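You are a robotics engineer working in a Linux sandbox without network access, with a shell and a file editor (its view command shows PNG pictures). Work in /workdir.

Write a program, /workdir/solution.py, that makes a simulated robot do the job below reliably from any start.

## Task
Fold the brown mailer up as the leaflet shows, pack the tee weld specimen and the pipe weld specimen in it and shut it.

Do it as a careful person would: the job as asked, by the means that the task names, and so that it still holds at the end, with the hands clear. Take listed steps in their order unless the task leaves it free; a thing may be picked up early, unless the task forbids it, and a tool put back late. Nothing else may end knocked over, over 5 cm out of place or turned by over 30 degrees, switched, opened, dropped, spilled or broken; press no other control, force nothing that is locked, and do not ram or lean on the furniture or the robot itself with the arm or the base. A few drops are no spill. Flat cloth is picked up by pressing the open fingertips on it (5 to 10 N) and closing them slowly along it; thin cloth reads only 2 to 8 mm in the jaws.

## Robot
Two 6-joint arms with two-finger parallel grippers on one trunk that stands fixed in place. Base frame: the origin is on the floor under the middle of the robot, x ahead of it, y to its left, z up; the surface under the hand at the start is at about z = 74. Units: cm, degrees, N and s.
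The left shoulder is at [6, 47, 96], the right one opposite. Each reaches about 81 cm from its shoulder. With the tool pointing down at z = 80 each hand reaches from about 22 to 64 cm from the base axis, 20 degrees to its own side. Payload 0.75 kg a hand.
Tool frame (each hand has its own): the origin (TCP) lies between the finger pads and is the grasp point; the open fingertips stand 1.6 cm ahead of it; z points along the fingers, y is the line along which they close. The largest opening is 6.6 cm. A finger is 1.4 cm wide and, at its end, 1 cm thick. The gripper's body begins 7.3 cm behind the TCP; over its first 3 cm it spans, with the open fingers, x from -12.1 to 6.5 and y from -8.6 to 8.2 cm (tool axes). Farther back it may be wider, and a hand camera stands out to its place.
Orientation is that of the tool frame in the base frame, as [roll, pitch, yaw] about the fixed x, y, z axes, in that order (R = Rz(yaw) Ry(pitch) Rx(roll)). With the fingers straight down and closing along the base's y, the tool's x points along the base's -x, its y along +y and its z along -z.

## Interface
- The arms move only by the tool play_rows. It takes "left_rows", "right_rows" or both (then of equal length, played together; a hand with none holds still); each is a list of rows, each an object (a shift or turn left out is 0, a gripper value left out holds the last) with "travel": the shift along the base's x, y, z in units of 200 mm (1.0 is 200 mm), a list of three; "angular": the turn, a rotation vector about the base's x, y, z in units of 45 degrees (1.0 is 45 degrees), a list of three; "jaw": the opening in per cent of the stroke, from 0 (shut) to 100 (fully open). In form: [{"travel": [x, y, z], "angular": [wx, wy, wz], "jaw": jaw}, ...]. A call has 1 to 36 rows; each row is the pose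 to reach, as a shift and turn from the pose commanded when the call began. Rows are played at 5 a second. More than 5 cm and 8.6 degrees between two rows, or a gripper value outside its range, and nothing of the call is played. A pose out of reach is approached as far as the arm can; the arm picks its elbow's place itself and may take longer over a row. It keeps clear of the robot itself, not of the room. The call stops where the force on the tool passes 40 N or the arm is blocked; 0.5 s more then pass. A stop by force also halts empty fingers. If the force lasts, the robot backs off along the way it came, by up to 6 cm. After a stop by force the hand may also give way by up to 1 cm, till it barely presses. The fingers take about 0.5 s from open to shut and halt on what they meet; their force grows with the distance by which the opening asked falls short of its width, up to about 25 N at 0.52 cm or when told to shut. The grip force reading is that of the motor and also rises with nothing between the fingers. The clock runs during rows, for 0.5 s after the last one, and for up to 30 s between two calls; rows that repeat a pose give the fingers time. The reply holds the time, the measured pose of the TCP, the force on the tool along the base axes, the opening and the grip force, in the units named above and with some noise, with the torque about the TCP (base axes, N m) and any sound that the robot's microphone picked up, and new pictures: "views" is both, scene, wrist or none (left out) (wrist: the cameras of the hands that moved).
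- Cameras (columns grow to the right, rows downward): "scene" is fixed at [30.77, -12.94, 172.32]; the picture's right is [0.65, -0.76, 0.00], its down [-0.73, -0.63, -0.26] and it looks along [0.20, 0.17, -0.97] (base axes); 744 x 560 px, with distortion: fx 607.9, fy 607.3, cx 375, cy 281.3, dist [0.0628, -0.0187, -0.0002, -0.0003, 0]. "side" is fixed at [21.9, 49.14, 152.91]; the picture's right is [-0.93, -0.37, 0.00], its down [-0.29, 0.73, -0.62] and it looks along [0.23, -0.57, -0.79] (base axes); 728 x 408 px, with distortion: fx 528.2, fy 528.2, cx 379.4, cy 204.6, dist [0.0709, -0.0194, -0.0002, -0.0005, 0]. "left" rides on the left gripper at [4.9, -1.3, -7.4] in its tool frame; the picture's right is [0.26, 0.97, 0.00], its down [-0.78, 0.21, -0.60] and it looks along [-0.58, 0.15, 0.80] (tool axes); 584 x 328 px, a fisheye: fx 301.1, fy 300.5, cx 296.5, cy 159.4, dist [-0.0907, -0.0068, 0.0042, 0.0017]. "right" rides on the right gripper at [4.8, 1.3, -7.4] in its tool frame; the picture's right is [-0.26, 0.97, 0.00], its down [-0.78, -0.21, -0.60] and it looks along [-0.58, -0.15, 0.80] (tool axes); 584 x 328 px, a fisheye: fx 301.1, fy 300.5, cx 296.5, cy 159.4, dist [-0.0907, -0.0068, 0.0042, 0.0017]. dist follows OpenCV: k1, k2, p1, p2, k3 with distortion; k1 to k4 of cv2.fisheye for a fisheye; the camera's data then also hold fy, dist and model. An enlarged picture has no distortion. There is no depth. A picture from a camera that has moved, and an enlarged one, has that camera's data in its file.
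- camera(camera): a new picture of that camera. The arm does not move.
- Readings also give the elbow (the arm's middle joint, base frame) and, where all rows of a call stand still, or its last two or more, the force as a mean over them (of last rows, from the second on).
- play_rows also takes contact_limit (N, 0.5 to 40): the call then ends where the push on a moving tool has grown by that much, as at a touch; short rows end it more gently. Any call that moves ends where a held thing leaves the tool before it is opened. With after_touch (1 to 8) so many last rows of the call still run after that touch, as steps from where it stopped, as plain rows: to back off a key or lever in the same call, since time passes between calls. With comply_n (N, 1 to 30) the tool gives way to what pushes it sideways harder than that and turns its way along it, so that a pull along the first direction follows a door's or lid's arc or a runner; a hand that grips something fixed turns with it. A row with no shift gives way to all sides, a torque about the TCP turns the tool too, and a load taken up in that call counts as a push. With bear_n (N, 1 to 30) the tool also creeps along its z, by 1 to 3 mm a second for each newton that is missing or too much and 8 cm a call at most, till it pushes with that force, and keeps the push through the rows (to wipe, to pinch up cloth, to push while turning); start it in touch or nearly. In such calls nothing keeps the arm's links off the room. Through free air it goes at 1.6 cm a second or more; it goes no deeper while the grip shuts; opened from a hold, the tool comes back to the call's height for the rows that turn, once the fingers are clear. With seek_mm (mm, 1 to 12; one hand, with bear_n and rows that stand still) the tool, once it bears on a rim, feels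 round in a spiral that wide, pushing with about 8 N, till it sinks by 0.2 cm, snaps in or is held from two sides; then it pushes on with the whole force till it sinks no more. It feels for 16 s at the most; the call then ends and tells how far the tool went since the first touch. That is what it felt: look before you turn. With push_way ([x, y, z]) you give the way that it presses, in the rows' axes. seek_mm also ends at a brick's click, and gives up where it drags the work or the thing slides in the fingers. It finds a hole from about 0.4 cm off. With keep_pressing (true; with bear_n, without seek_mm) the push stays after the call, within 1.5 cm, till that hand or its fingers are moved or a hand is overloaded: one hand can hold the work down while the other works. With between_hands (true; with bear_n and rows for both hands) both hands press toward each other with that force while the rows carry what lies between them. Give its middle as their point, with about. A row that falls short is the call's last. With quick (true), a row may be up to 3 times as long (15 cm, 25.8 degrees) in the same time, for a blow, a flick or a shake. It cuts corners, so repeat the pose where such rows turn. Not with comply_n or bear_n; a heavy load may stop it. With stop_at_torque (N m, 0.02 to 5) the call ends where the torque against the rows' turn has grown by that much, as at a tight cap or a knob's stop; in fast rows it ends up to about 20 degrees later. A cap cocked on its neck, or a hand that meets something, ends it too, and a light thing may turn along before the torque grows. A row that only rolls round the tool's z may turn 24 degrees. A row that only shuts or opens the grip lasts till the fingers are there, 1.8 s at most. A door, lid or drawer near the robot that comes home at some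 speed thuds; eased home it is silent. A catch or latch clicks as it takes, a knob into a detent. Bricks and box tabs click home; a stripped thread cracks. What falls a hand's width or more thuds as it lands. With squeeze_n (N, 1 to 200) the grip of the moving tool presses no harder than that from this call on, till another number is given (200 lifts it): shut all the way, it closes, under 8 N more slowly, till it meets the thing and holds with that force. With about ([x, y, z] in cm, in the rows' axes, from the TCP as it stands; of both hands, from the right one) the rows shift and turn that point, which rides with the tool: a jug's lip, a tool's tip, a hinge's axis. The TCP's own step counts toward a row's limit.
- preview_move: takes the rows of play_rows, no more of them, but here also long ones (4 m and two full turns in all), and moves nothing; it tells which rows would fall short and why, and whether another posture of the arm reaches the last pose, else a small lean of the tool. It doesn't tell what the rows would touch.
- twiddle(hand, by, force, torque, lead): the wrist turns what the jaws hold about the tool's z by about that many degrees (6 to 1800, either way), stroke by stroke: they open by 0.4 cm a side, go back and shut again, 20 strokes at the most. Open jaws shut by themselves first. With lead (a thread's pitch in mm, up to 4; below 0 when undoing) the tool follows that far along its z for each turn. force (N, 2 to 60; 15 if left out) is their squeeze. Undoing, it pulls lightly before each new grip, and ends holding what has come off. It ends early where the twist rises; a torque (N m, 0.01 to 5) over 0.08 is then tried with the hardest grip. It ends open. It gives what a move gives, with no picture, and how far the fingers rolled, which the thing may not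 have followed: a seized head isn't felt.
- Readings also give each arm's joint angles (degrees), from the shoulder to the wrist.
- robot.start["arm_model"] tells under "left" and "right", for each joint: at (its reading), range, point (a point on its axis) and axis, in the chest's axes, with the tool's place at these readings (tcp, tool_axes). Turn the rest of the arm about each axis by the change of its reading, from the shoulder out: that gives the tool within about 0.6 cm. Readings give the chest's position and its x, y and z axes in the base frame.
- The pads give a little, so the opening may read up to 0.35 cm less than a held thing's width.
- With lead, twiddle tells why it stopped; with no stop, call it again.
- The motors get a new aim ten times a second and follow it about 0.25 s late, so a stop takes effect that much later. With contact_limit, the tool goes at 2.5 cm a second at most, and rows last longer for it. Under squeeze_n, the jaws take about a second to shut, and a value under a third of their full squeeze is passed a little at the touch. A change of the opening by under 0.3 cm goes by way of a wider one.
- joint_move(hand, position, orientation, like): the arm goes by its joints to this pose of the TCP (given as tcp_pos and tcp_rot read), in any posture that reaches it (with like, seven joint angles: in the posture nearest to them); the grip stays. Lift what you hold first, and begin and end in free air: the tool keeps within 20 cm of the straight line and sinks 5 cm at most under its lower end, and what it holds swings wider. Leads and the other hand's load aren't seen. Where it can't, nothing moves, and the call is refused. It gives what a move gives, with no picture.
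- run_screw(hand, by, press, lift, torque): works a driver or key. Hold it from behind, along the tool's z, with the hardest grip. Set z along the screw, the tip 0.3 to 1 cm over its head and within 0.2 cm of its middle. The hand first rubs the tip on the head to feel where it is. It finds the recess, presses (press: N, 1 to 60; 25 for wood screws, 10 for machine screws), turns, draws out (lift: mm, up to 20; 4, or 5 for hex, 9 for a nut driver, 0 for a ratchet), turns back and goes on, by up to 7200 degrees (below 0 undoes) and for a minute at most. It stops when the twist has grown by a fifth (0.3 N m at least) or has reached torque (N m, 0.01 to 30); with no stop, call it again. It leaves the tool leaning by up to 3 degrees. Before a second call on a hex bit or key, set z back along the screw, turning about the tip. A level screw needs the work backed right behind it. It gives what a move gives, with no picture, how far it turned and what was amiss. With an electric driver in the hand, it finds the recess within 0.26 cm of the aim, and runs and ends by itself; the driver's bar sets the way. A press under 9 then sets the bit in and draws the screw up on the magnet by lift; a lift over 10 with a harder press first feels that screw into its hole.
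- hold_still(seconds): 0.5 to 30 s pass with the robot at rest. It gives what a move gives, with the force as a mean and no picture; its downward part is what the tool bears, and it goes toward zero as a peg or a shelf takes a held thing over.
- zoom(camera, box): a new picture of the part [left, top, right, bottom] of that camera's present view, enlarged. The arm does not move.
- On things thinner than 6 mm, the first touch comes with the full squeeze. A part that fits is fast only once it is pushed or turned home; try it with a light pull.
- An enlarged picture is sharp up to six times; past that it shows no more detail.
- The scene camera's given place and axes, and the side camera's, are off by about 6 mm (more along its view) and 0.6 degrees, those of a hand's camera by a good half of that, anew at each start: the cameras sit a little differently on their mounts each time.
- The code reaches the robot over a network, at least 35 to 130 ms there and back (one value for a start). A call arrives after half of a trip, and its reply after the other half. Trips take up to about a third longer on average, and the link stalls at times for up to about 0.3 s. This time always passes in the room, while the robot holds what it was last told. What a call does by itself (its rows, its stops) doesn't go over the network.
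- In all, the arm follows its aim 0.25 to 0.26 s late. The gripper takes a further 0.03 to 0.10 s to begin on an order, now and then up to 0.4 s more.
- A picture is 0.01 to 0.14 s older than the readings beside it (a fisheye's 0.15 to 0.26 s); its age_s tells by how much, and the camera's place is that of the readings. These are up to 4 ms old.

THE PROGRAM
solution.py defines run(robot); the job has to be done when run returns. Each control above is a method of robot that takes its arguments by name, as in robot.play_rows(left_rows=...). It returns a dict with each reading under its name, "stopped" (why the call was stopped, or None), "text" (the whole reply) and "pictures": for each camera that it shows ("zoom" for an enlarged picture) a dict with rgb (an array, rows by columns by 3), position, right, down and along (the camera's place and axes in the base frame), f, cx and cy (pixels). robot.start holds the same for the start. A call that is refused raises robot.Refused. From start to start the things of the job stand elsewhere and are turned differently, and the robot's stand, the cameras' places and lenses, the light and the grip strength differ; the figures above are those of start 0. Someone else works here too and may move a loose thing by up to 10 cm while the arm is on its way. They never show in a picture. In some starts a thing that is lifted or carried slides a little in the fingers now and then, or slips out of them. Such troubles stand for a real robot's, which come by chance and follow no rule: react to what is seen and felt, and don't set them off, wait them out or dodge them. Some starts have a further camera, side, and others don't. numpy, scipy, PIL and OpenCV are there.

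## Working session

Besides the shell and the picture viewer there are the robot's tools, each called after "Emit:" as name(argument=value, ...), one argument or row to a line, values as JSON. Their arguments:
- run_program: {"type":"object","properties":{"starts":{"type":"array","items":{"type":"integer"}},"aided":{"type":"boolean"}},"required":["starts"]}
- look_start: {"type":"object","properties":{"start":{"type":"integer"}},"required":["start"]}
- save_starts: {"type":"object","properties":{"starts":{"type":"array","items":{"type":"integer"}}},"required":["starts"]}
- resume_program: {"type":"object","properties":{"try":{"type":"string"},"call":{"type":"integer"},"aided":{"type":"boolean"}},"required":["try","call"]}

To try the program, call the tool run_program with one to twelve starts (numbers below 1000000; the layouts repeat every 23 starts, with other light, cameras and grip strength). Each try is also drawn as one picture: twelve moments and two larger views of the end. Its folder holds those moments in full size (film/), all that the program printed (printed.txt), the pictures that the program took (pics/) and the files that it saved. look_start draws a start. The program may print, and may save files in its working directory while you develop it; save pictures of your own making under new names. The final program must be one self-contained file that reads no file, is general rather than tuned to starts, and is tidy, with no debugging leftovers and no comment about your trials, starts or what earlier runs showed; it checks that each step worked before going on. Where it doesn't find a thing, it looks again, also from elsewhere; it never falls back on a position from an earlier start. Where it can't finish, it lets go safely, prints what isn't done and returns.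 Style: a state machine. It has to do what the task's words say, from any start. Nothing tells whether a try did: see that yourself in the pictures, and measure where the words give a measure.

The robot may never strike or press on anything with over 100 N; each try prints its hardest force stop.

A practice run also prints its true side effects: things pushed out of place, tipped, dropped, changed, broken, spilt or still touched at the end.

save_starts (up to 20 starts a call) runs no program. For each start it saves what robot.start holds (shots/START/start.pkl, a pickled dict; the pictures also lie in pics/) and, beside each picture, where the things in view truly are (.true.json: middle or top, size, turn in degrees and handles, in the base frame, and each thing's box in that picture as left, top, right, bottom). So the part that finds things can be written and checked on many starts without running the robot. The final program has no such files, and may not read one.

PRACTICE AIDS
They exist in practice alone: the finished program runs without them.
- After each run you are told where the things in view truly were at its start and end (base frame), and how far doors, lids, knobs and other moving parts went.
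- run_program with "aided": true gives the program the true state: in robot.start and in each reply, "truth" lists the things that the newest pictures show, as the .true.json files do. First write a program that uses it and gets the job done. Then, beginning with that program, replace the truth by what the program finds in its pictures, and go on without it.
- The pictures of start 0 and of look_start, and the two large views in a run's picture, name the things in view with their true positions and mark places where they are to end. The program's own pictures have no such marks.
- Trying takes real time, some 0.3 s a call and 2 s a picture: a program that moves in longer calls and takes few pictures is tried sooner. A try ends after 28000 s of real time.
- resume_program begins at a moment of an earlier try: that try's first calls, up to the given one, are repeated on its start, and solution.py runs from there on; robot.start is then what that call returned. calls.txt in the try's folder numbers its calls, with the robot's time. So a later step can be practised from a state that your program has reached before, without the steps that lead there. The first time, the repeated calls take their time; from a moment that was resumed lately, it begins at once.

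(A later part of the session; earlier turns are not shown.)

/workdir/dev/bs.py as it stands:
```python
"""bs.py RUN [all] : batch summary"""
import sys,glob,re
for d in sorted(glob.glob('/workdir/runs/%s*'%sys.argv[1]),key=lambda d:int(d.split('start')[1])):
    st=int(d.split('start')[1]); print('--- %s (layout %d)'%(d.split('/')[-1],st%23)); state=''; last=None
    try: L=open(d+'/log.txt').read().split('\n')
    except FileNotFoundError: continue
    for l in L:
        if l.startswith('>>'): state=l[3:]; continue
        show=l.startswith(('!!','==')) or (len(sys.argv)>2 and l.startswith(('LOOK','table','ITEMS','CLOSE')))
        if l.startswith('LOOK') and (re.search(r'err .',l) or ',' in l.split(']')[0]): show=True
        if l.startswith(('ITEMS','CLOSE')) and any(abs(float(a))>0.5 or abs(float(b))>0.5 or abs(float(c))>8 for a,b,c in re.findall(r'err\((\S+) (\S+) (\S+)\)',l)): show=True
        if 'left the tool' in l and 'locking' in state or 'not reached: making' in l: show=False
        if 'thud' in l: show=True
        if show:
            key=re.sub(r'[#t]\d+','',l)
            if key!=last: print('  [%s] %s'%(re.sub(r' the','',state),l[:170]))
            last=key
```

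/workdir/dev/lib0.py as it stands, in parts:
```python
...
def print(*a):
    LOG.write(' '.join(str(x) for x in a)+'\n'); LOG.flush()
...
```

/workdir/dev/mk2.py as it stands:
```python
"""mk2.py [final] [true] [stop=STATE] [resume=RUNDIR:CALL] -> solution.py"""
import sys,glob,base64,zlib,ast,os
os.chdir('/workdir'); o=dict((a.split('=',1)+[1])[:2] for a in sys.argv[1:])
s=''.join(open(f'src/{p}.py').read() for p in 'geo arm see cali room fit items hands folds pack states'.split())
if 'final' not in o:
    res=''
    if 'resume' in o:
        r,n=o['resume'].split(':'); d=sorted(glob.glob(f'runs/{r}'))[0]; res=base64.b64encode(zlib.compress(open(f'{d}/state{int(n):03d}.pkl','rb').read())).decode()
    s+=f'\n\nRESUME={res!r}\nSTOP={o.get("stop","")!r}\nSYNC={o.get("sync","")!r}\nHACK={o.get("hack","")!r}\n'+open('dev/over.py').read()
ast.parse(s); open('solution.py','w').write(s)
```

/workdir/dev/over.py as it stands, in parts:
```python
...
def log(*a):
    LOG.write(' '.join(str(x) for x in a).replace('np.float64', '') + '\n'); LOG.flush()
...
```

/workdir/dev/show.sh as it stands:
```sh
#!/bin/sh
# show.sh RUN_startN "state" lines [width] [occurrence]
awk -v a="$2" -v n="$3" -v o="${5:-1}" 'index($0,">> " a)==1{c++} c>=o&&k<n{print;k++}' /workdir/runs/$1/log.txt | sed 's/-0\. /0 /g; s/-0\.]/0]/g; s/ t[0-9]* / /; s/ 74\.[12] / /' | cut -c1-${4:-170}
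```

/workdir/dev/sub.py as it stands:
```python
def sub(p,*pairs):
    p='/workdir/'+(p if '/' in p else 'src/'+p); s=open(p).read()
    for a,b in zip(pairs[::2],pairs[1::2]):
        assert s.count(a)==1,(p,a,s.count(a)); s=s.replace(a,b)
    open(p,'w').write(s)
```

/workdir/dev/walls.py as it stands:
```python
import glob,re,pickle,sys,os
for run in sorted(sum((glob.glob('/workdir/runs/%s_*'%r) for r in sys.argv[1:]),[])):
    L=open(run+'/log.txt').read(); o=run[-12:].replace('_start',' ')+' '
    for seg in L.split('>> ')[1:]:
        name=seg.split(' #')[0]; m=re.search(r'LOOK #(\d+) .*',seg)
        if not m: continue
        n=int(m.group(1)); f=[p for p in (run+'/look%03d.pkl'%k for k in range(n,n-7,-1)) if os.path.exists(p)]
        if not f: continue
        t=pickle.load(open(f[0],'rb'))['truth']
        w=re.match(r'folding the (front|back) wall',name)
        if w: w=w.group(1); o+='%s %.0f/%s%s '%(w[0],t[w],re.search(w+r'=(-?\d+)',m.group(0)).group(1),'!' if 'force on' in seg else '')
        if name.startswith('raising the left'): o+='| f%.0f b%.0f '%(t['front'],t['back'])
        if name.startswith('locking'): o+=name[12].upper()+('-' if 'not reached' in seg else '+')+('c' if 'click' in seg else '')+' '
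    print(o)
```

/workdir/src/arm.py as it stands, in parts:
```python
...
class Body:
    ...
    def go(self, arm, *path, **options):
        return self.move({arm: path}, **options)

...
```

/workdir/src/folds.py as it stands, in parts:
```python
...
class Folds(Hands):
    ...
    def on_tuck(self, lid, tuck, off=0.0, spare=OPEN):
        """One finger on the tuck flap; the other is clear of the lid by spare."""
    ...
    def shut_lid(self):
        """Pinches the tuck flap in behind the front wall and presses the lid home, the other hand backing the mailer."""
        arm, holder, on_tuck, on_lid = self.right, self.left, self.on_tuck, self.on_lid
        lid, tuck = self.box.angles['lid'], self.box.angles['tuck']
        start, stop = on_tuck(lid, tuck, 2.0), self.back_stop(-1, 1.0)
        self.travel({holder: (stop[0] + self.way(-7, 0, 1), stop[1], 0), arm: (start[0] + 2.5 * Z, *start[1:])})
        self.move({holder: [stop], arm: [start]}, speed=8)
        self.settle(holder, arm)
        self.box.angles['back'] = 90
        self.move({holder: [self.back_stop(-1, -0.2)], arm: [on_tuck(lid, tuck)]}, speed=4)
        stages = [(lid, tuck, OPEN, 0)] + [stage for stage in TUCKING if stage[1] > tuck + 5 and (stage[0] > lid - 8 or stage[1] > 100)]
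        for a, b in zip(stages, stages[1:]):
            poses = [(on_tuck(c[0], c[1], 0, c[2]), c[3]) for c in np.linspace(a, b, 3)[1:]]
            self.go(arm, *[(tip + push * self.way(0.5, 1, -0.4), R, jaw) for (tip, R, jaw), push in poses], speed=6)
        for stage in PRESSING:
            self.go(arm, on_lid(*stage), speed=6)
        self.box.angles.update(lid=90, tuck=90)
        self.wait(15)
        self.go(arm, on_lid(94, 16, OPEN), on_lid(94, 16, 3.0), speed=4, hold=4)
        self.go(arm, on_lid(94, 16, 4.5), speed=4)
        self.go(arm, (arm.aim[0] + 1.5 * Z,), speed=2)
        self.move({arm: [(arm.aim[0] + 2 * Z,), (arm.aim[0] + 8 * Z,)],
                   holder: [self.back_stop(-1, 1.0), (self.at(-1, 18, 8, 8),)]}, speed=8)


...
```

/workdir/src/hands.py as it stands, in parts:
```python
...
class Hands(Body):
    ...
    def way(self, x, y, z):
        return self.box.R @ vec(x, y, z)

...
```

```bash
cd /workdir; python3 dev/bs.py 075 | grep -v "shutting lid.*held thing left" | cut -c1-150 | awk '!s[substr($0,1,70)]++' | grep -v "LOOK\|squaring\|DONE" | head -50; python3 dev/walls.py 075; for s in 139 29; do echo == $s; dev/show.sh 075_start$s "shutting the lid" 34 170; done
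```

```text
--- 075_start4 (layout 4)
--- 075_start6 (layout 6)
  [folding back wall #208 t393] !! not reached: folding the back wall
--- 075_start29 (layout 6)
  [shutting lid #462 t1053] !! not reached: shutting the lid
--- 075_start139 (layout 1)
  [shutting lid #486 t1104] !! not reached: shutting the lid
  [shutting lid #596 t1335] == GAVE UP it did not work in 5 tries shutting the lid
--- 075_start143 (layout 5)
  [making room #91 t151] CLOSE #94 pipe(55.0 22.1 0) m0.17 err(0.6 0.4 0)
  [making room #91 t151] CLOSE #101 pipe(62.1 21.2 0) m0.22 err(0.6 0.2 0)
  [making room #91 t151] CLOSE #104 pipe(62.1 21.2 0) m0.16 err(0.6 0.2 0)
--- 075_start202 (layout 18)
  [raising a wing #136 t225] !! not reached: raising a wing
--- 075_start204 (layout 20)
  [packing pipe specimen #354 t795] CLOSE #357 pipe(55.0 23.8 0) m0.22 err(0.6 0.0 0)
  [packing pipe specimen #354 t795] CLOSE #360 pipe(55.1 23.6 0) m0.19 err(0.7 -0.1 0)
--- 075_start209 (layout 2)
--- 075_start215 (layout 8)
  [packing tee specimen #383 t867] CLOSE #386 tee(43.9 -51.0 22) m0.05 err(0.6 0.6 2)
  [packing tee specimen #383 t867] CLOSE #389 tee(43.9 -51.0 20) m-0.05 err(0.6 0.6 -0)
--- 075_start231 (layout 1)
--- 075_start232 (layout 2)
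--- 075_start249 (layout 19)
  [raising a wing #108 t168] !! not reached: raising a wing
  [folding back wall #225 t410] !! not reached: folding the back wall
075 139 f 91/86 b 88/88 | f86 b84 R+c L+c 
075 143 f 90/86 b 92/89 | f86 b85 R+c L+c 
075 202 f 90/89 b 90/89 | f86 b86 R+c L+c 
075 204 f 91/88 b 92/89 | f85 b85 R+c L+c 
075 209 f 92/91 b 89/89 | f86 b85 R+c L+c 
075 215 f 94/93 b 89/89 | f86 b85 R+c L+c 
075 231 f 91/86 b 88/89 | f86 b84 R+c L+c 
075 232 f 91/86 b 88/89 | f86 b85 R+c L+c 
075 249 f 90/88 b 84/85 b 91/89 | f86 b85 R+c L+c 
/075 29 f 92/91 b 89/89 | f86 b85 R+c L+c 
s/075 4 f 90/91 b 88/89 | f86 b85 R+c L+c 
s/075 6 f 90/88 b 85/86 b 89/89 | f86 b86 R+c L+c 
== 139
>> shutting the lid #486 t1104
  shut_lid.travel #487 l[-14.5 7.1 5.2] e[-0.2 -0.2 0] g0.0 r[-4.1 3.6 23.5] e[-0.1 0 0.2] g0.0 |
  shut_lid #488 l[-7.3 7. 4.1] e[0 -0.3 -0.1] g0.0 r[-4. 3.6 20.8] e[0 0 0] g0.0 |
  shut_lid #491 l[-7.3 6.3 4.2] e[0 0.2 0] g0.0 F19 r[-4. 2.4 19.3] e[0. 0.1 0] g0.0 |
  shut_lid #492 r[-3.9 1.4 18.8] e[0.1 0.3 0.2] g0.8 (l F[5. 14. -9.] e[0 0.2 0.]) | lid=6 tuck=52
  shut_lid #493 r[-3.9 1.1 17.6] e[0.1 0.4 0.3] g3.7 (l F[5. 14. -7.] e[0 0.2 0.1]) | lid=10 back=91 tuck=69
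  shut_lid #494 r[-4. 1.4 15.8] e[-0.1 0.2 0.5] g6.5 | lid=17 tuck=89
  shut_lid #495 r[-4. 0.3 13.3] e[-0.3 -0.3 0.3] g6.1 | lid=28 tuck=106
  shut_lid #496 r[-4.1 -0.8 11.4] e[-0.6 -0.6 0.4] g4.4 | lid=38 tuck=114
  shut_lid #497 r[-4.2 -1.6 10.4] e[-0.6 -0.6 0.3] g3.1 | box(37.4 0.0 -91 0) tee(36.5 -3.3 75.1 -90 0) pipe(37.0 3.5 75.1 143 0) lid=47 tuck=116
!! #498 stopped in row 1 (right hand): the held thing left the tool; the commanded pose is now the []
!! #499 stopped (right hand): the held thing left the tool; the commanded pose is now the measured []
  shut_lid #500 r[-4.4 -2.3 9.7] e[-0.6 -0.9 0.2] g3.2 | box(37.7 0.1 -90 0) tee(36.8 -3.2 75.1 -90 0) pipe(37.3 3.6 75.1 143 0) lid=55 tuck=102
  shut_lid #501 r[-4.6 -2.6 9.3] e[-0.7 -0.6 0.9] g3.2 | lid=58
  shut_lid #502 r[-4.7 -2.6 9.] e[-0.9 -0.3 1.7] g3.5 F20 | front=90
  shut_lid #503 r[-4.4 -3.5 8.] e[-0.4 -0.4 0.5] g4.1 | lid=69 tuck=76
  shut_lid #504 r[-4.3 -3.8 7.8] e[-0.3 -0.3 0.1] g4.1 | lid=76 tuck=64
  shut_lid #505 r[-4. -4.5 7.2] e[0. 0.3 0.2] g6.6 | lid=79
  shut_lid #506 r[-4. -4.6 6.2] e[0 0.3 0.5] g6.5 | lid=85 tuck=52
  shut_lid #507 r[-4.5 -4.4 5.9] e[-0.5 0.3 1.4] g6.5 | box(37.7 0.5 -89 0) tee(36.9 -2.9 75.1 -89 0) pipe(37.3 4.1 75.1 144 0) tuck=44 front=91
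  shut_lid #509 r[-4.9 -3.9 6.1] e[-0.9 -0.8 0.7] g3.0 | box(37.9 1.0 -88 0) tee(36.6 -2.3 75.1 -87 0) pipe(37.0 4.7 75.1 145 0) tuck=49
  shut_lid #510 r[-4.5 -4. 5.8] e[-0.5 -0.2 0.7] g4.5 |
  shut_lid #511 r[-4.3 -4. 6.5] e[-0.3 -0.2 -0.1] g4.5 | lid=81
  shut_lid #512 r[-4.2 -4.1 14.3] e[-0.2 -0.3 -0.3] g4.5 l[-18.4 8.4 7.2] e[-0.4 0.4 -0.8] g0.0 | lid=53 tuck=55
  look.travel #513 r[22.2 -4.4 19.] e[0.1 -0.4 0] g6.4 l[-22.2 -5. 18.5] e[-0.3 0.1 -0.5] g6.6 |
LOOK #517 q[0.62] (38.2 0.9 -88) lid=52 tuck=57 | err
!! not reached: shutting the lid
>> shutting the lid #517 t1167
  shut_lid.travel #518 l[-14.9 7. 4.5] e[-0.6 -0.1 -0.9] g0.0 r[-4.2 -4.4 16.] e[-0.2 -0.3 -0.2] g6.4 |
  shut_lid #519 l[-7.7 7. 3.6] e[-0.4 0 -0.8] g0.0 r[-4. -4.4 13.3] e[0 -0.3 -0.3] g6.4 |
  shut_lid #523 l[-7.4 6.2 4.2] e[-0.1 0.1 0] g0.0 r[-3.8 -2.7 12.4] e[0.2 0.1 0.] g6.4 |
  shut_lid #524 r[-4.2 -1.5 11.] e[-0.7 -1.2 0.] g4.4 | box(38.8 1.0 -88 0) tee(37.5 -2.3 75.1 -87 0) pipe(37.9 4.8 75.1 146 0) lid=56 back=89 tuck=90
  shut_lid #525 r[-4. -1.9 10.1] e[-0.4 -0.9 0.] g3.1 | box(39.1 1.0 -86 0) tee(37.9 -2.3 75.1 -85 0) lid=63 back=87 tuck=93
  shut_lid #526 r[-4. -2.1 9.4] e[-0.2 -0.7 -0.1] g3.1 | lid=66
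== 29
>> shutting the lid #462 t1053
  shut_lid.travel #463 l[-14.5 7.2 5.6] e[-0.2 -0.1 0.3] g0.0 r[-3.9 3.5 23.4] e[0.1 -0.1 0.] g0.0 |
  shut_lid #464 l[-7.4 7.3 4.4] e[-0.1 0. 0.1] g0.0 r[-4.1 3.6 20.9] e[-0.1 0 0.1] g0.0 |
  shut_lid #467 l[-7.3 6.2 4.3] e[0. 0.2 0.] g0.0 F18 r[-4. 2.4 19.4] e[0 0.1 0.1] g0.0 F20 |
  shut_lid #468 r[-4. 1.4 18.8] e[0 0.3 0.2] g0.8 (l F[6. 13. -8.] e[0. 0.2 0.1]) | tuck=54 lid=6
  shut_lid #469 r[-4. 0.9 17.5] e[0. 0.2 0.3] g3.7 | tuck=70 lid=12
  shut_lid #470 r[-4. 1.4 15.7] e[-0.1 0.2 0.4] g6.6 | tuck=89 lid=18
  shut_lid #471 r[-4. 0.5 13.4] e[-0.3 -0.1 0.3] g6.2 | tuck=107 lid=28
  shut_lid #472 r[-4.1 -0.8 11.4] e[-0.6 -0.6 0.4] g4.3 | tuck=115 lid=36
!! #473 stopped in row 2 (right hand): the held thing left the tool; the commanded pose is now the []
  shut_lid #475 r[-4.4 -2. 10.3] e[-0.8 -1. 0.2] g3.2 | box(37.5 0.8 -88 0) tee(36.2 -2.3 75.1 -88 0) pipe(36.6 4.2 75.1 46 0) tuck=104 lid=52
  shut_lid #476 r[-4.4 -2.1 10.1] e[-0.6 -0.7 0.5] g3.1 | lid=54
  shut_lid #477 r[-4.5 -2.5 9.5] e[-0.7 -0.5 1.] g3.1 | lid=59
  shut_lid #478 r[-4.8 -2.5 9.1] e[-1. -0.2 1.7] g3.5 |
  shut_lid #479 r[-4.5 -3.3 8.2] e[-0.5 -0.2 0.7] g4.0 | tuck=81 lid=68
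  shut_lid #480 r[-4.3 -3.6 7.9] e[-0.3 -0.1 0.2] g4.2 | tuck=62 lid=76
  shut_lid #481 r[-4.1 -4.2 7.5] e[-0.1 0.6 0.5] g6.6 F18 | box(37.3 0.7 -86 0) tee(36.1 -2.4 75.1 -86 0) pipe(36.3 4.1 75.1 48 0)
  shut_lid #482 r[-4.2 -4.4 6.3] e[-0.2 0.5 0.7] g6.5 | tuck=46 lid=85
  shut_lid #483 r[-4.5 -4.3 6.] e[-0.5 0.5 1.5] g6.5 | box(37.4 1.1 -86 0) tee(36.2 -2.1 75.1 -86 0) pipe(36.4 4.6 75.1 48 0) tuck=40 lid=87 front=91
  shut_lid #485 r[-4.9 -3.7 6.2] e[-0.9 -0.6 0.9] g3.1 | box(37.7 1.5 -86 0) tee(36.3 -1.7 75.1 -84 0) pipe(36.5 5.0 75.1 49 0) tuck=53
  shut_lid #486 r[-4.7 -3.9 6.] e[-0.7 -0.1 0.9] g4.5 | tuck=50
  shut_lid #487 r[-4.3 -3.9 6.8] e[-0.3 -0.1 0.2] g4.5 | lid=80
  shut_lid #488 r[-4.2 -3.9 14.5] e[-0.2 -0.1 -0.1] g4.5 l[-18.2 8.3 7.3] e[-0.2 0.3 -0.7] g0.0 | tuck=55 lid=53
  look.travel #489 r[21.9 -4.6 19.2] e[-0.1 0 0.2] g6.4 l[-22.3 -4.2 18.6] e[-0.3 0.3 -0.4] g6.6 |
LOOK #493 q[0.55] (37.9 1.0 -86) lid=52 tuck=54 | err
!! not reached: shutting the lid
>> shutting the lid #493 t1117
  shut_lid.travel #494 l[-14.7 7.3 4.7] e[-0.4 0.2 -0.7] g0.0 r[-4.2 -4.3 16.4] e[-0.2 -0.3 0.1] g6.4 |
  shut_lid #495 l[-7.6 7.2 3.8] e[-0.3 0.1 -0.6] g0.0 r[-4.3 -4.3 13.8] e[-0.3 -0.3 0] g6.4 |
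  shut_lid #500 l[-7.4 6.1 4.2] e[-0.1 0.1 -0.1] g0.0 r[-4.1 -2.9 12.4] e[-0.1 0. -0.1] g6.4 |
  shut_lid #501 r[-4.2 -1.3 11.1] e[-0.7 -1.1 0.1] g4.3 (l F[5. 15. -9.] e[-0.5 0.7 0.]) | box(38.7 1.5 -83 0) tee(37.5 -1.8 75.1 -82 0) pipe(37.3 5.0 75.1 52 0) tuck=91 
  shut_lid #502 r[-4.1 -1.6 10.2] e[-0.5 -0.6 0.1] g3.2 (l F[4. 13. -10.] e[-0.6 0.9 0.]) | box(39.0 1.5 -82 0) tee(37.8 -1.8 75.1 -80 0) tuck=96 lid=61
  shut_lid #503 r[-4.3 -1.9 9.7] e[-0.5 -0.6 0.2] g3.2 | tuck=94 lid=65
  shut_lid #504 r[-4.3 -2.5 8.6] e[-0.4 -0.6 0.2] g3.2 | tuck=88 lid=73
```

```bash
cd /workdir && cat > dev/shut.py <<'E'
"""shut.py RUN...: lid/tuck sequence of each first shut attempt"""
import sys,glob,re
for run in sys.argv[1:]:
  for d in sorted(glob.glob(f'runs/{run}*_start*')):
    t=open(d+'/log.txt').read()
    for part in t.split('>> shutting the lid')[1:3]:
        lid=tuck=None; out=[]
        for l in part.split('\n')[4:]:
            if l.startswith('LOOK'): out.append('=> '+' '.join(re.findall(r'(?:lid|tuck)=-?\d+',l))); break
            if 'left the tool' in l: out.append('S'); continue
            a=re.search(r'lid=(-?\d+)',l); b=re.search(r'tuck=(-?\d+)',l)
            lid=int(a.group(1)) if a else lid; tuck=int(b.group(1)) if b else tuck
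            e=re.search(r'r\[[^\]]*\] e\[([^\]]*)\] g(\S+)',l)
            if lid and 25<lid<78 and (a or b) and 'shut_lid' in l and e: out.append('%d/%s'%(lid,tuck)+('(%.1f)'%float(e.group(1).split()[2]) if float(e.group(1).split()[2])>0.8 else ''))
        print(d[5:].replace('_start',' '),' '.join(out))
E
python3 dev/shut.py 066 069 075 | cut -c1-150
```

```text
066 117 28/107 28/120 38/128 45/135 56/128 64/133 64/112 69/101 => lid=87 tuck=89
066 118 26/103 28/116 43/116 48/116 58/116 67/108 67/100 70/100 => lid=92 tuck=93
066 120 28/116 S 47/111 51/111 61/109 69/109 69/100 71/99 => lid=85 tuck=100
066 122 30/104 30/115 41/123 51/123 59/120 66/120 66/102 71/99 => lid=90 tuck=86
066 124 28/116 S 46/113 51/116 S 62/103 70/105 68/101 70/99 => lid=92 tuck=103
066 129 26/105 29/116 S S 50/110 57/107 62/104 71/102 69/100 75/98 => lid=92 tuck=84
066 131 26/108 30/116 46/116 57/105 61/105 69/101 71/98 => lid=91 tuck=100
066 132 28/116 43/116 46/116 55/116(0.9) 65/114 65/101 68/99 66/99(1.1) => lid=91 tuck=86
066 135 26/105 35/115 46/124 S S 55/124 61/124 70/124 70/102 73/102 76/99 => lid=92 tuck=85
066 136 28/106 32/116 45/116 51/113 59/113 69/110 67/101 71/98 => lid=87 tuck=89
069 137 27/117 40/124 S 46/124 57/122 65/118 65/102 69/102 => lid=86 tuck=90
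069 138 26/102 28/117 S 40/126 45/126 57/126 65/118 65/102 70/102 => lid=90 tuck=87
069 140 26/106 28/116 46/116 49/116 59/116 70/114 67/102 71/102 => lid=91 tuck=87
069 141 26/106 27/119 38/125 46/130 56/126 64/126 62/111 70/101 => lid=86 tuck=90
069 142 29/116 S 47/110 52/116 63/105 70/103 68/103 71/100 => lid=92 tuck=96
069 144 26/104 30/117 42/126 46/126 57/126 66/119 66/102 72/102 72/100 => lid=92 tuck=85
069 145 27/103 29/117 40/128 45/125 54/125 64/122 64/105 69/105 71/103 => lid=87 tuck=90
069 146 26/107 31/116 47/116 S 49/116 59/116 70/106 70/103 73/101 => lid=92 tuck=85
069 147 28/105 31/116 42/124 S 52/124 59/124 66/121 66/101 71/101 => lid=92 tuck=85
069 148 35/116 46/116 48/116 58/116 69/108 69/103 72/100 => lid=91 tuck=97
075 139 28/106 38/114 47/116 S S 55/102 58/102(0.9) 69/76 76/64 53/55 => lid=52 tuck=57
075 139 56/90 63/93 66/93 73/87 75/75 75/64 77/64 53/56 => lid=52 tuck=59
075 143 28/116 44/116 48/116 58/116 68/113 68/103 68/100 70/100 => lid=87 tuck=90
075 202 27/103 30/116 S 49/109 S 55/102 65/106 71/102 71/99 73/99 75/98 => lid=91 tuck=97
075 204 28/103 37/113 45/115 51/112 59/112 69/109 67/101 70/99 => lid=92 tuck=94
075 209 37/125(0.9) 43/125 53/127(0.9) 62/129 62/110 68/103 => lid=87 tuck=89
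075 215 27/104 29/116 44/116 S S 57/116 62/108 S 71/104 69/101 72/101 74/99 => lid=91 tuck=86
075 231 26/104 37/113 42/115 49/115 58/114 67/114 67/102 68/100 => lid=86 tuck=96
075 232 30/116 45/116 48/116 S 59/116 70/113 67/101 71/99 => lid=87 tuck=90
075 249 29/113 S S 47/113 54/113 64/113 70/109 70/98 75/98 => lid=92 tuck=94
075 29 28/107 36/115 S 52/104 54/104 59/104(1.0) 68/81 76/62 53/55 => lid=52 tuck=54
075 29 56/91 61/96 65/94 73/88 74/74 76/62 53/55 => lid=52 tuck=56
075 4 26/105 28/118 S 42/127 44/127 56/127 66/124 66/103 70/100 => lid=86 tuck=90
075 6 27/105 30/116 S 52/116 52/109 S 64/100 72/102 69/99 72/99 76/97 => lid=92 tuck=90
```

```bash
cd /workdir && cp -r src w/src_075 && python3 - <<'E'
exec(open('dev/sub.py').read())
sub('folds.py','''        for a, b in zip(stages, stages[1:]):
            poses = [(on_tuck(c[0], c[1], 0, c[2]), c[3]) for c in np.linspace(a, b, 3)[1:]]
            self.go(arm, *[(tip + push * self.way(0.5, 1, -0.4), R, jaw) for (tip, R, jaw), push in poses], speed=6)
''','''        bending, pinching = [], []
        for a, b in zip(stages, stages[1:]):
            for lid, tuck, spare, push in np.linspace(a, b, 3)[[1, 2, 2, 2]]:
                tip, R, jaw = on_tuck(lid, tuck, 0, spare)
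                (bending if b[2] > 2 else pinching).append((tip + push * self.way(0.5, 1, -0.4), R, jaw))
        for path in filter(None, (bending, pinching)):
            self.go(arm, *path, speed=6)
''')
E
python3 dev/mk2.py resume=075_start139:486; grep -n "shut_lid #50[1-2]" runs/075_start139/log.txt | cut -c1-100;  for d in runs/069_start14[0-8] runs/075_start2[0-4]?; do grep -A16 ">> shutting the lid" $d/log.txt | grep -E "shut_lid.* g3\.[0-9]" | tail -2 | grep -oE "e\[[^]]*\] g3.." | tr '\n' ' '; echo; done
```

```text
320:  shut_lid #501 t1130 r[-4.6 -2.6 9.3] e[-0.7 -0.6 0.9] g3.2 | lid=58
321:  shut_lid #502 t1132 r[-4.7 -2.6 9.] e[-0.9 -0.3 1.7] g3.5 F20 | front=90
e[-0.4 -0.4 0.5] g3.2 e[-0.5 -0.6 0.3] g3.1 
e[-0.2 0. 0.3] g3.5 e[-0.2 0.1 0.4] g3.3 
e[-0.6 -0.7 0.1] g3.3 e[-0.6 -0.6 0.2] g3.2 

e[-0.2 -0.2 0.5] g3.2 e[-0.3 -0.3 0.3] g3.6 
e[-0.1 -0. 0.3] g3.3 e[0. 0.4 0.5] g3.9 
e[-0.4 -0.3 0.5] g3.2 e[-0.5 -0.5 0.2] g3.2 
e[-0.2 -0. 0.3] g3.2 e[-0. 0.4 0.4] g3.9 
e[-0.5 -0.3 0.4] g3.2 e[-0.7 -0.6 0.1] g3.2 
e[-0.5 -0.7 0.2] g3.0 e[-0.5 -0.6 0.2] g3.2 
e[-0.5 -0.5 0.5] g3.2 e[-0.5 -0.6 0.1] g3.5 
e[-0.3 -0.1 0.9] g3.2 e[-0.3 -0.1 0.6] g3.4 
e[-0.3 -0.6 0.1] g3.5 e[-0.5 -0.7 0.2] g3.0 
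e[-0.4 -0.4 0.6] g3.2 e[-0.5 -0.5 0.4] g3.3 
e[-0.5 -0.5 0.6] g3.2 e[-0.5 -0.6 0.2] g3.2 
e[-0.3 -0.6 -0.] g3.1 e[-0.3 -0.5 0.] g3.2 
```

Emit:
resume_program(
  try="075_start139",
  call=486,
  aided=true,
)

```text
start 139: the program ran to its end; ended at 1194 s after 25 calls; force stops 0; side effects: none; picture: runs/076_start139/film.png
truly, at the start (base frame, cm): brown mailer middle [26.6, -9.1, 74.1], turned -60.0 degrees; tee weld specimen middle [42.5, -25.8, 74.8], turned -11.0 degrees; brown mailer inside top [26.9, -8.9, 74.3], turned -60.0 degrees; pipe weld specimen middle [40.9, 13.0, 74.8], turned -51.0 degrees; brown mailer left lid wing middle [35.2, 8.0, 74.1], turned to 0.0 degrees (shut 90.0, open 0.0); brown mailer left back ear middle [27.8, 4.7, 74.1], turned to 0.0 degrees (shut 90.0, open 0.0); brown mailer lid middle [40.4, -1.0, 74.1], turned to -0.0 degrees (shut 90.0, open 0.0); brown mailer back wall middle [33.6, -5.0, 74.1], turned to -0.0 degrees (shut 90.0, open 0.0); brown mailer tuck flap middle [46.9, 2.9, 74.1], turned to -0.0 degrees (shut 90.0, open 0.0); brown mailer left outer wall middle [20.4, 1.6, 74.1], turned to -0.0 degrees (shut 90.0, open 0.0); brown mailer left wall top middle [18.7, 4.4, 74.1], turned to -0.0 degrees (shut 90.0, open 0.0); brown mailer right inner wall middle [36.0, -25.3, 74.1], turned to -0.0 degrees (shut 90.0, open 0.0); brown mailer right lid wing middle [45.7, -9.9, 74.1], turned to 0.0 degrees (shut 90.0, open 0.0); brown mailer left inner wall middle [17.1, 7.2, 74.1], turned to -0.0 degrees (shut 90.0, open 0.0); brown mailer right wall top middle [34.4, -22.5, 74.1], turned to -0.0 degrees (shut 90.0, open 0.0); brown mailer right back ear middle [39.1, -14.7, 74.1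], turned to 0.0 degrees (shut 90.0, open 0.0)
truly, at the end (base frame, cm): brown mailer middle [37.4, 0.6, 74.1], turned -90.0 degrees; tee weld specimen middle [36.3, -2.6, 75.1], turned -90.0 degrees; brown mailer inside top [37.8, 0.6, 74.3], turned -90.0 degrees; pipe weld specimen middle [36.8, 4.2, 75.1], turned 145.0 degrees; brown mailer left wall top middle [37.3, 9.6, 80.1], turned to 83.9 degrees (shut 90.0, open 0.0); brown mailer right wall top middle [37.4, -8.5, 80.1], turned to 83.4 degrees (shut 90.0, open 0.0); brown mailer left outer wall middle [37.3, 9.9, 77.1], turned to 89.6 degrees (shut 90.0, open 0.0); brown mailer left inner wall middle [37.3, 9.2, 77.3], turned to 95.3 degrees (shut 90.0, open 0.0); brown mailer left lid wing middle [37.5, 8.4, 77.7], turned to 99.7 degrees (shut 90.0, open 0.0); brown mailer right front ear middle [34.5, -8.5, 77.0], turned to 89.4 degrees (shut 90.0, open 0.0); brown mailer right outer wall middle [37.4, -8.8, 77.1], turned to 89.6 degrees (shut 90.0, open 0.0); brown mailer right inner wall middle [37.4, -8.1, 77.3], turned to 95.9 degrees (shut 90.0, open 0.0); brown mailer left back ear middle [40.2, 9.6, 76.9], turned to 89.5 degrees (shut 90.0, open 0.0); brown mailer right lid wing middle [37.5, -7.2, 77.7], turned to 102.0 degrees (shut 90.0, open 0.0); brown mailer right back ear middle [40.3, -8.4, 76.9], turned to 89.5 degrees (shut 90.0, open 0.0); brown mailer lid middle [37.4, 0.6, 79.8], turned to 91.4 degrees (shut 90.0, open 0.0)
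truly, parts that move: brown mailer left lid wing turns from 90 (shut) to 0 (open) degrees: 0 at the start, 0 to 168.6 on the way, 99.7 at the end; brown mailer left back ear turns from 90 (shut) to 0 (open) degrees: 0 at the start, -27.8 to 144.1 on the way, 89.5 at the end; brown mailer lid turns from 90 (shut) to 0 (open) degrees: -0 at the start, -1.1 to 91.4 on the way, 91.4 at the end; brown mailer back wall turns from 90 (shut) to 0 (open) degrees: -0 at the start, -0 to 148.1 on the way, 91.2 at the end; brown mailer tuck flap turns from 90 (shut) to 0 (open) degrees: -0 at the start, -0.8 to 111.3 on the way, 88.2 at the end; brown mailer left outer wall turns from 90 (shut) to 0 (open) degrees: -0 at the start, -0.6 to 90 on the way, 89.6 at the end; brown mailer left wall top turns from 90 (shut) to 0 (open) degrees: -0 at the start, -0.8 to 98.7 on the way, 83.9 at the end; brown mailer right inner wall turns from 90 (shut) to 0 (open) degrees: -0 at the start, -0 to 110.8 on the way, 95.9 at the end
```

```bash
cd /workdir && ls && wc -l src/*.py && dev/show.sh 076_start139 "shutting the lid" 30 170; python3 dev/shut.py 076
```

```text
dev
pics
runs
shots
solution.py
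src
start0
w
   291 src/arm.py
    66 src/cali.py
   184 src/fit.py
   457 src/folds.py
   224 src/geo.py
   205 src/hands.py
   129 src/items.py
   155 src/pack.py
    54 src/room.py
   143 src/see.py
   172 src/states.py
  2080 total
>> shutting the lid #486 t0
  shut_lid.travel #487 l[-14.5 7.1 5.2] e[-0.2 -0.1 -0.1] g0.0 r[-4. 3.5 23.6] e[0 -0.1 0.2] g0.0 | box(37.2 0.1 -91 0) tee(36.1 -3.0 75.1 -91 0) pipe(36.9 3.7 75.1 143 0
  shut_lid #488 l[-7.3 7. 4.2] e[0 -0.3 -0.1] g0.0 r[-4.1 3.5 20.9] e[-0.1 -0.1 0] g0.0 |
  shut_lid #492 l[-7.3 6.2 4.4] e[0 0.2 0.1] g0.0 F18 r[-3.9 2.5 19.3] e[0.1 0.2 0] g0.0 F20 |
  shut_lid #493 r[-4. 0.5 13.5] e[-0.3 -0.1 0.5] g6.2 | tuck=104 lid=28
  shut_lid #494 r[-4.2 -2.8 7.6] e[-0.3 -0.5 0.2] g3.2 (l F[5. 14. -7.] e[-0.2 0.4 0.3]) | box(37.6 0.3 -90 0) tee(36.5 -2.8 75.1 -90 0) pipe(37.2 3.9 75.1 144 0) tuck=11
  shut_lid #495 r[-4.2 -2.8 7.9] e[-0.2 0.3 0.4] g4.0 | tuck=102 lid=67
  shut_lid #496 r[-4.1 -3.1 8.2] e[-0.1 0.4 0.6] g4.2 | tuck=100 lid=70 front=85
  shut_lid #497 r[-4. -4. 7.8] e[0 0.8 0.8] g6.6 | box(36.9 0.2 -88 0) tee(36.1 -3.0 75.1 -88 0) pipe(36.5 3.8 75.1 146 0)
  shut_lid #498 r[-4. -4.4 6.1] e[0. 0.5 0.4] g6.6 | tuck=92 lid=86
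  shut_lid #499 r[-4.2 -4.3 5.4] e[-0.2 0.5 0.9] g6.6 | tuck=88 lid=91
  shut_lid #501 r[-4.3 -3.7 5.4] e[-0.3 -0.6 0.1] g3.0 | box(37.4 0.6 -90 0) tee(36.3 -2.6 75.1 -90 0) pipe(36.9 4.2 75.1 145 0) front=89
  shut_lid #502 r[-4. -3.5 5.2] e[0. 0.3 0.1] g4.5 |
  shut_lid #503 r[-4. -3.7 6.6] e[0 0.1 0] g4.5 |
  shut_lid #504 r[-4. -3.7 14.7] e[0 0.1 0.1] g4.5 l[-18. 8.2 8.2] e[0 0.2 0.2] g0.0 |
  look.travel #505 r[22.2 -4. 19.2] e[0.1 -0.1 0.2] g6.5 l[-21.8 -5.1 19.3] e[0.1 0 0.3] g6.5 |
LOOK #509 q[0.78] (37.5 0.7 -90) lid=91 tuck=88 | err
== DONE {'lid': 91.4, 'tuck': 88.2, 'front': 89.3, 'back': 91.2}
076 139 28/104 69/111 67/102 70/100 => lid=91 tuck=88
```

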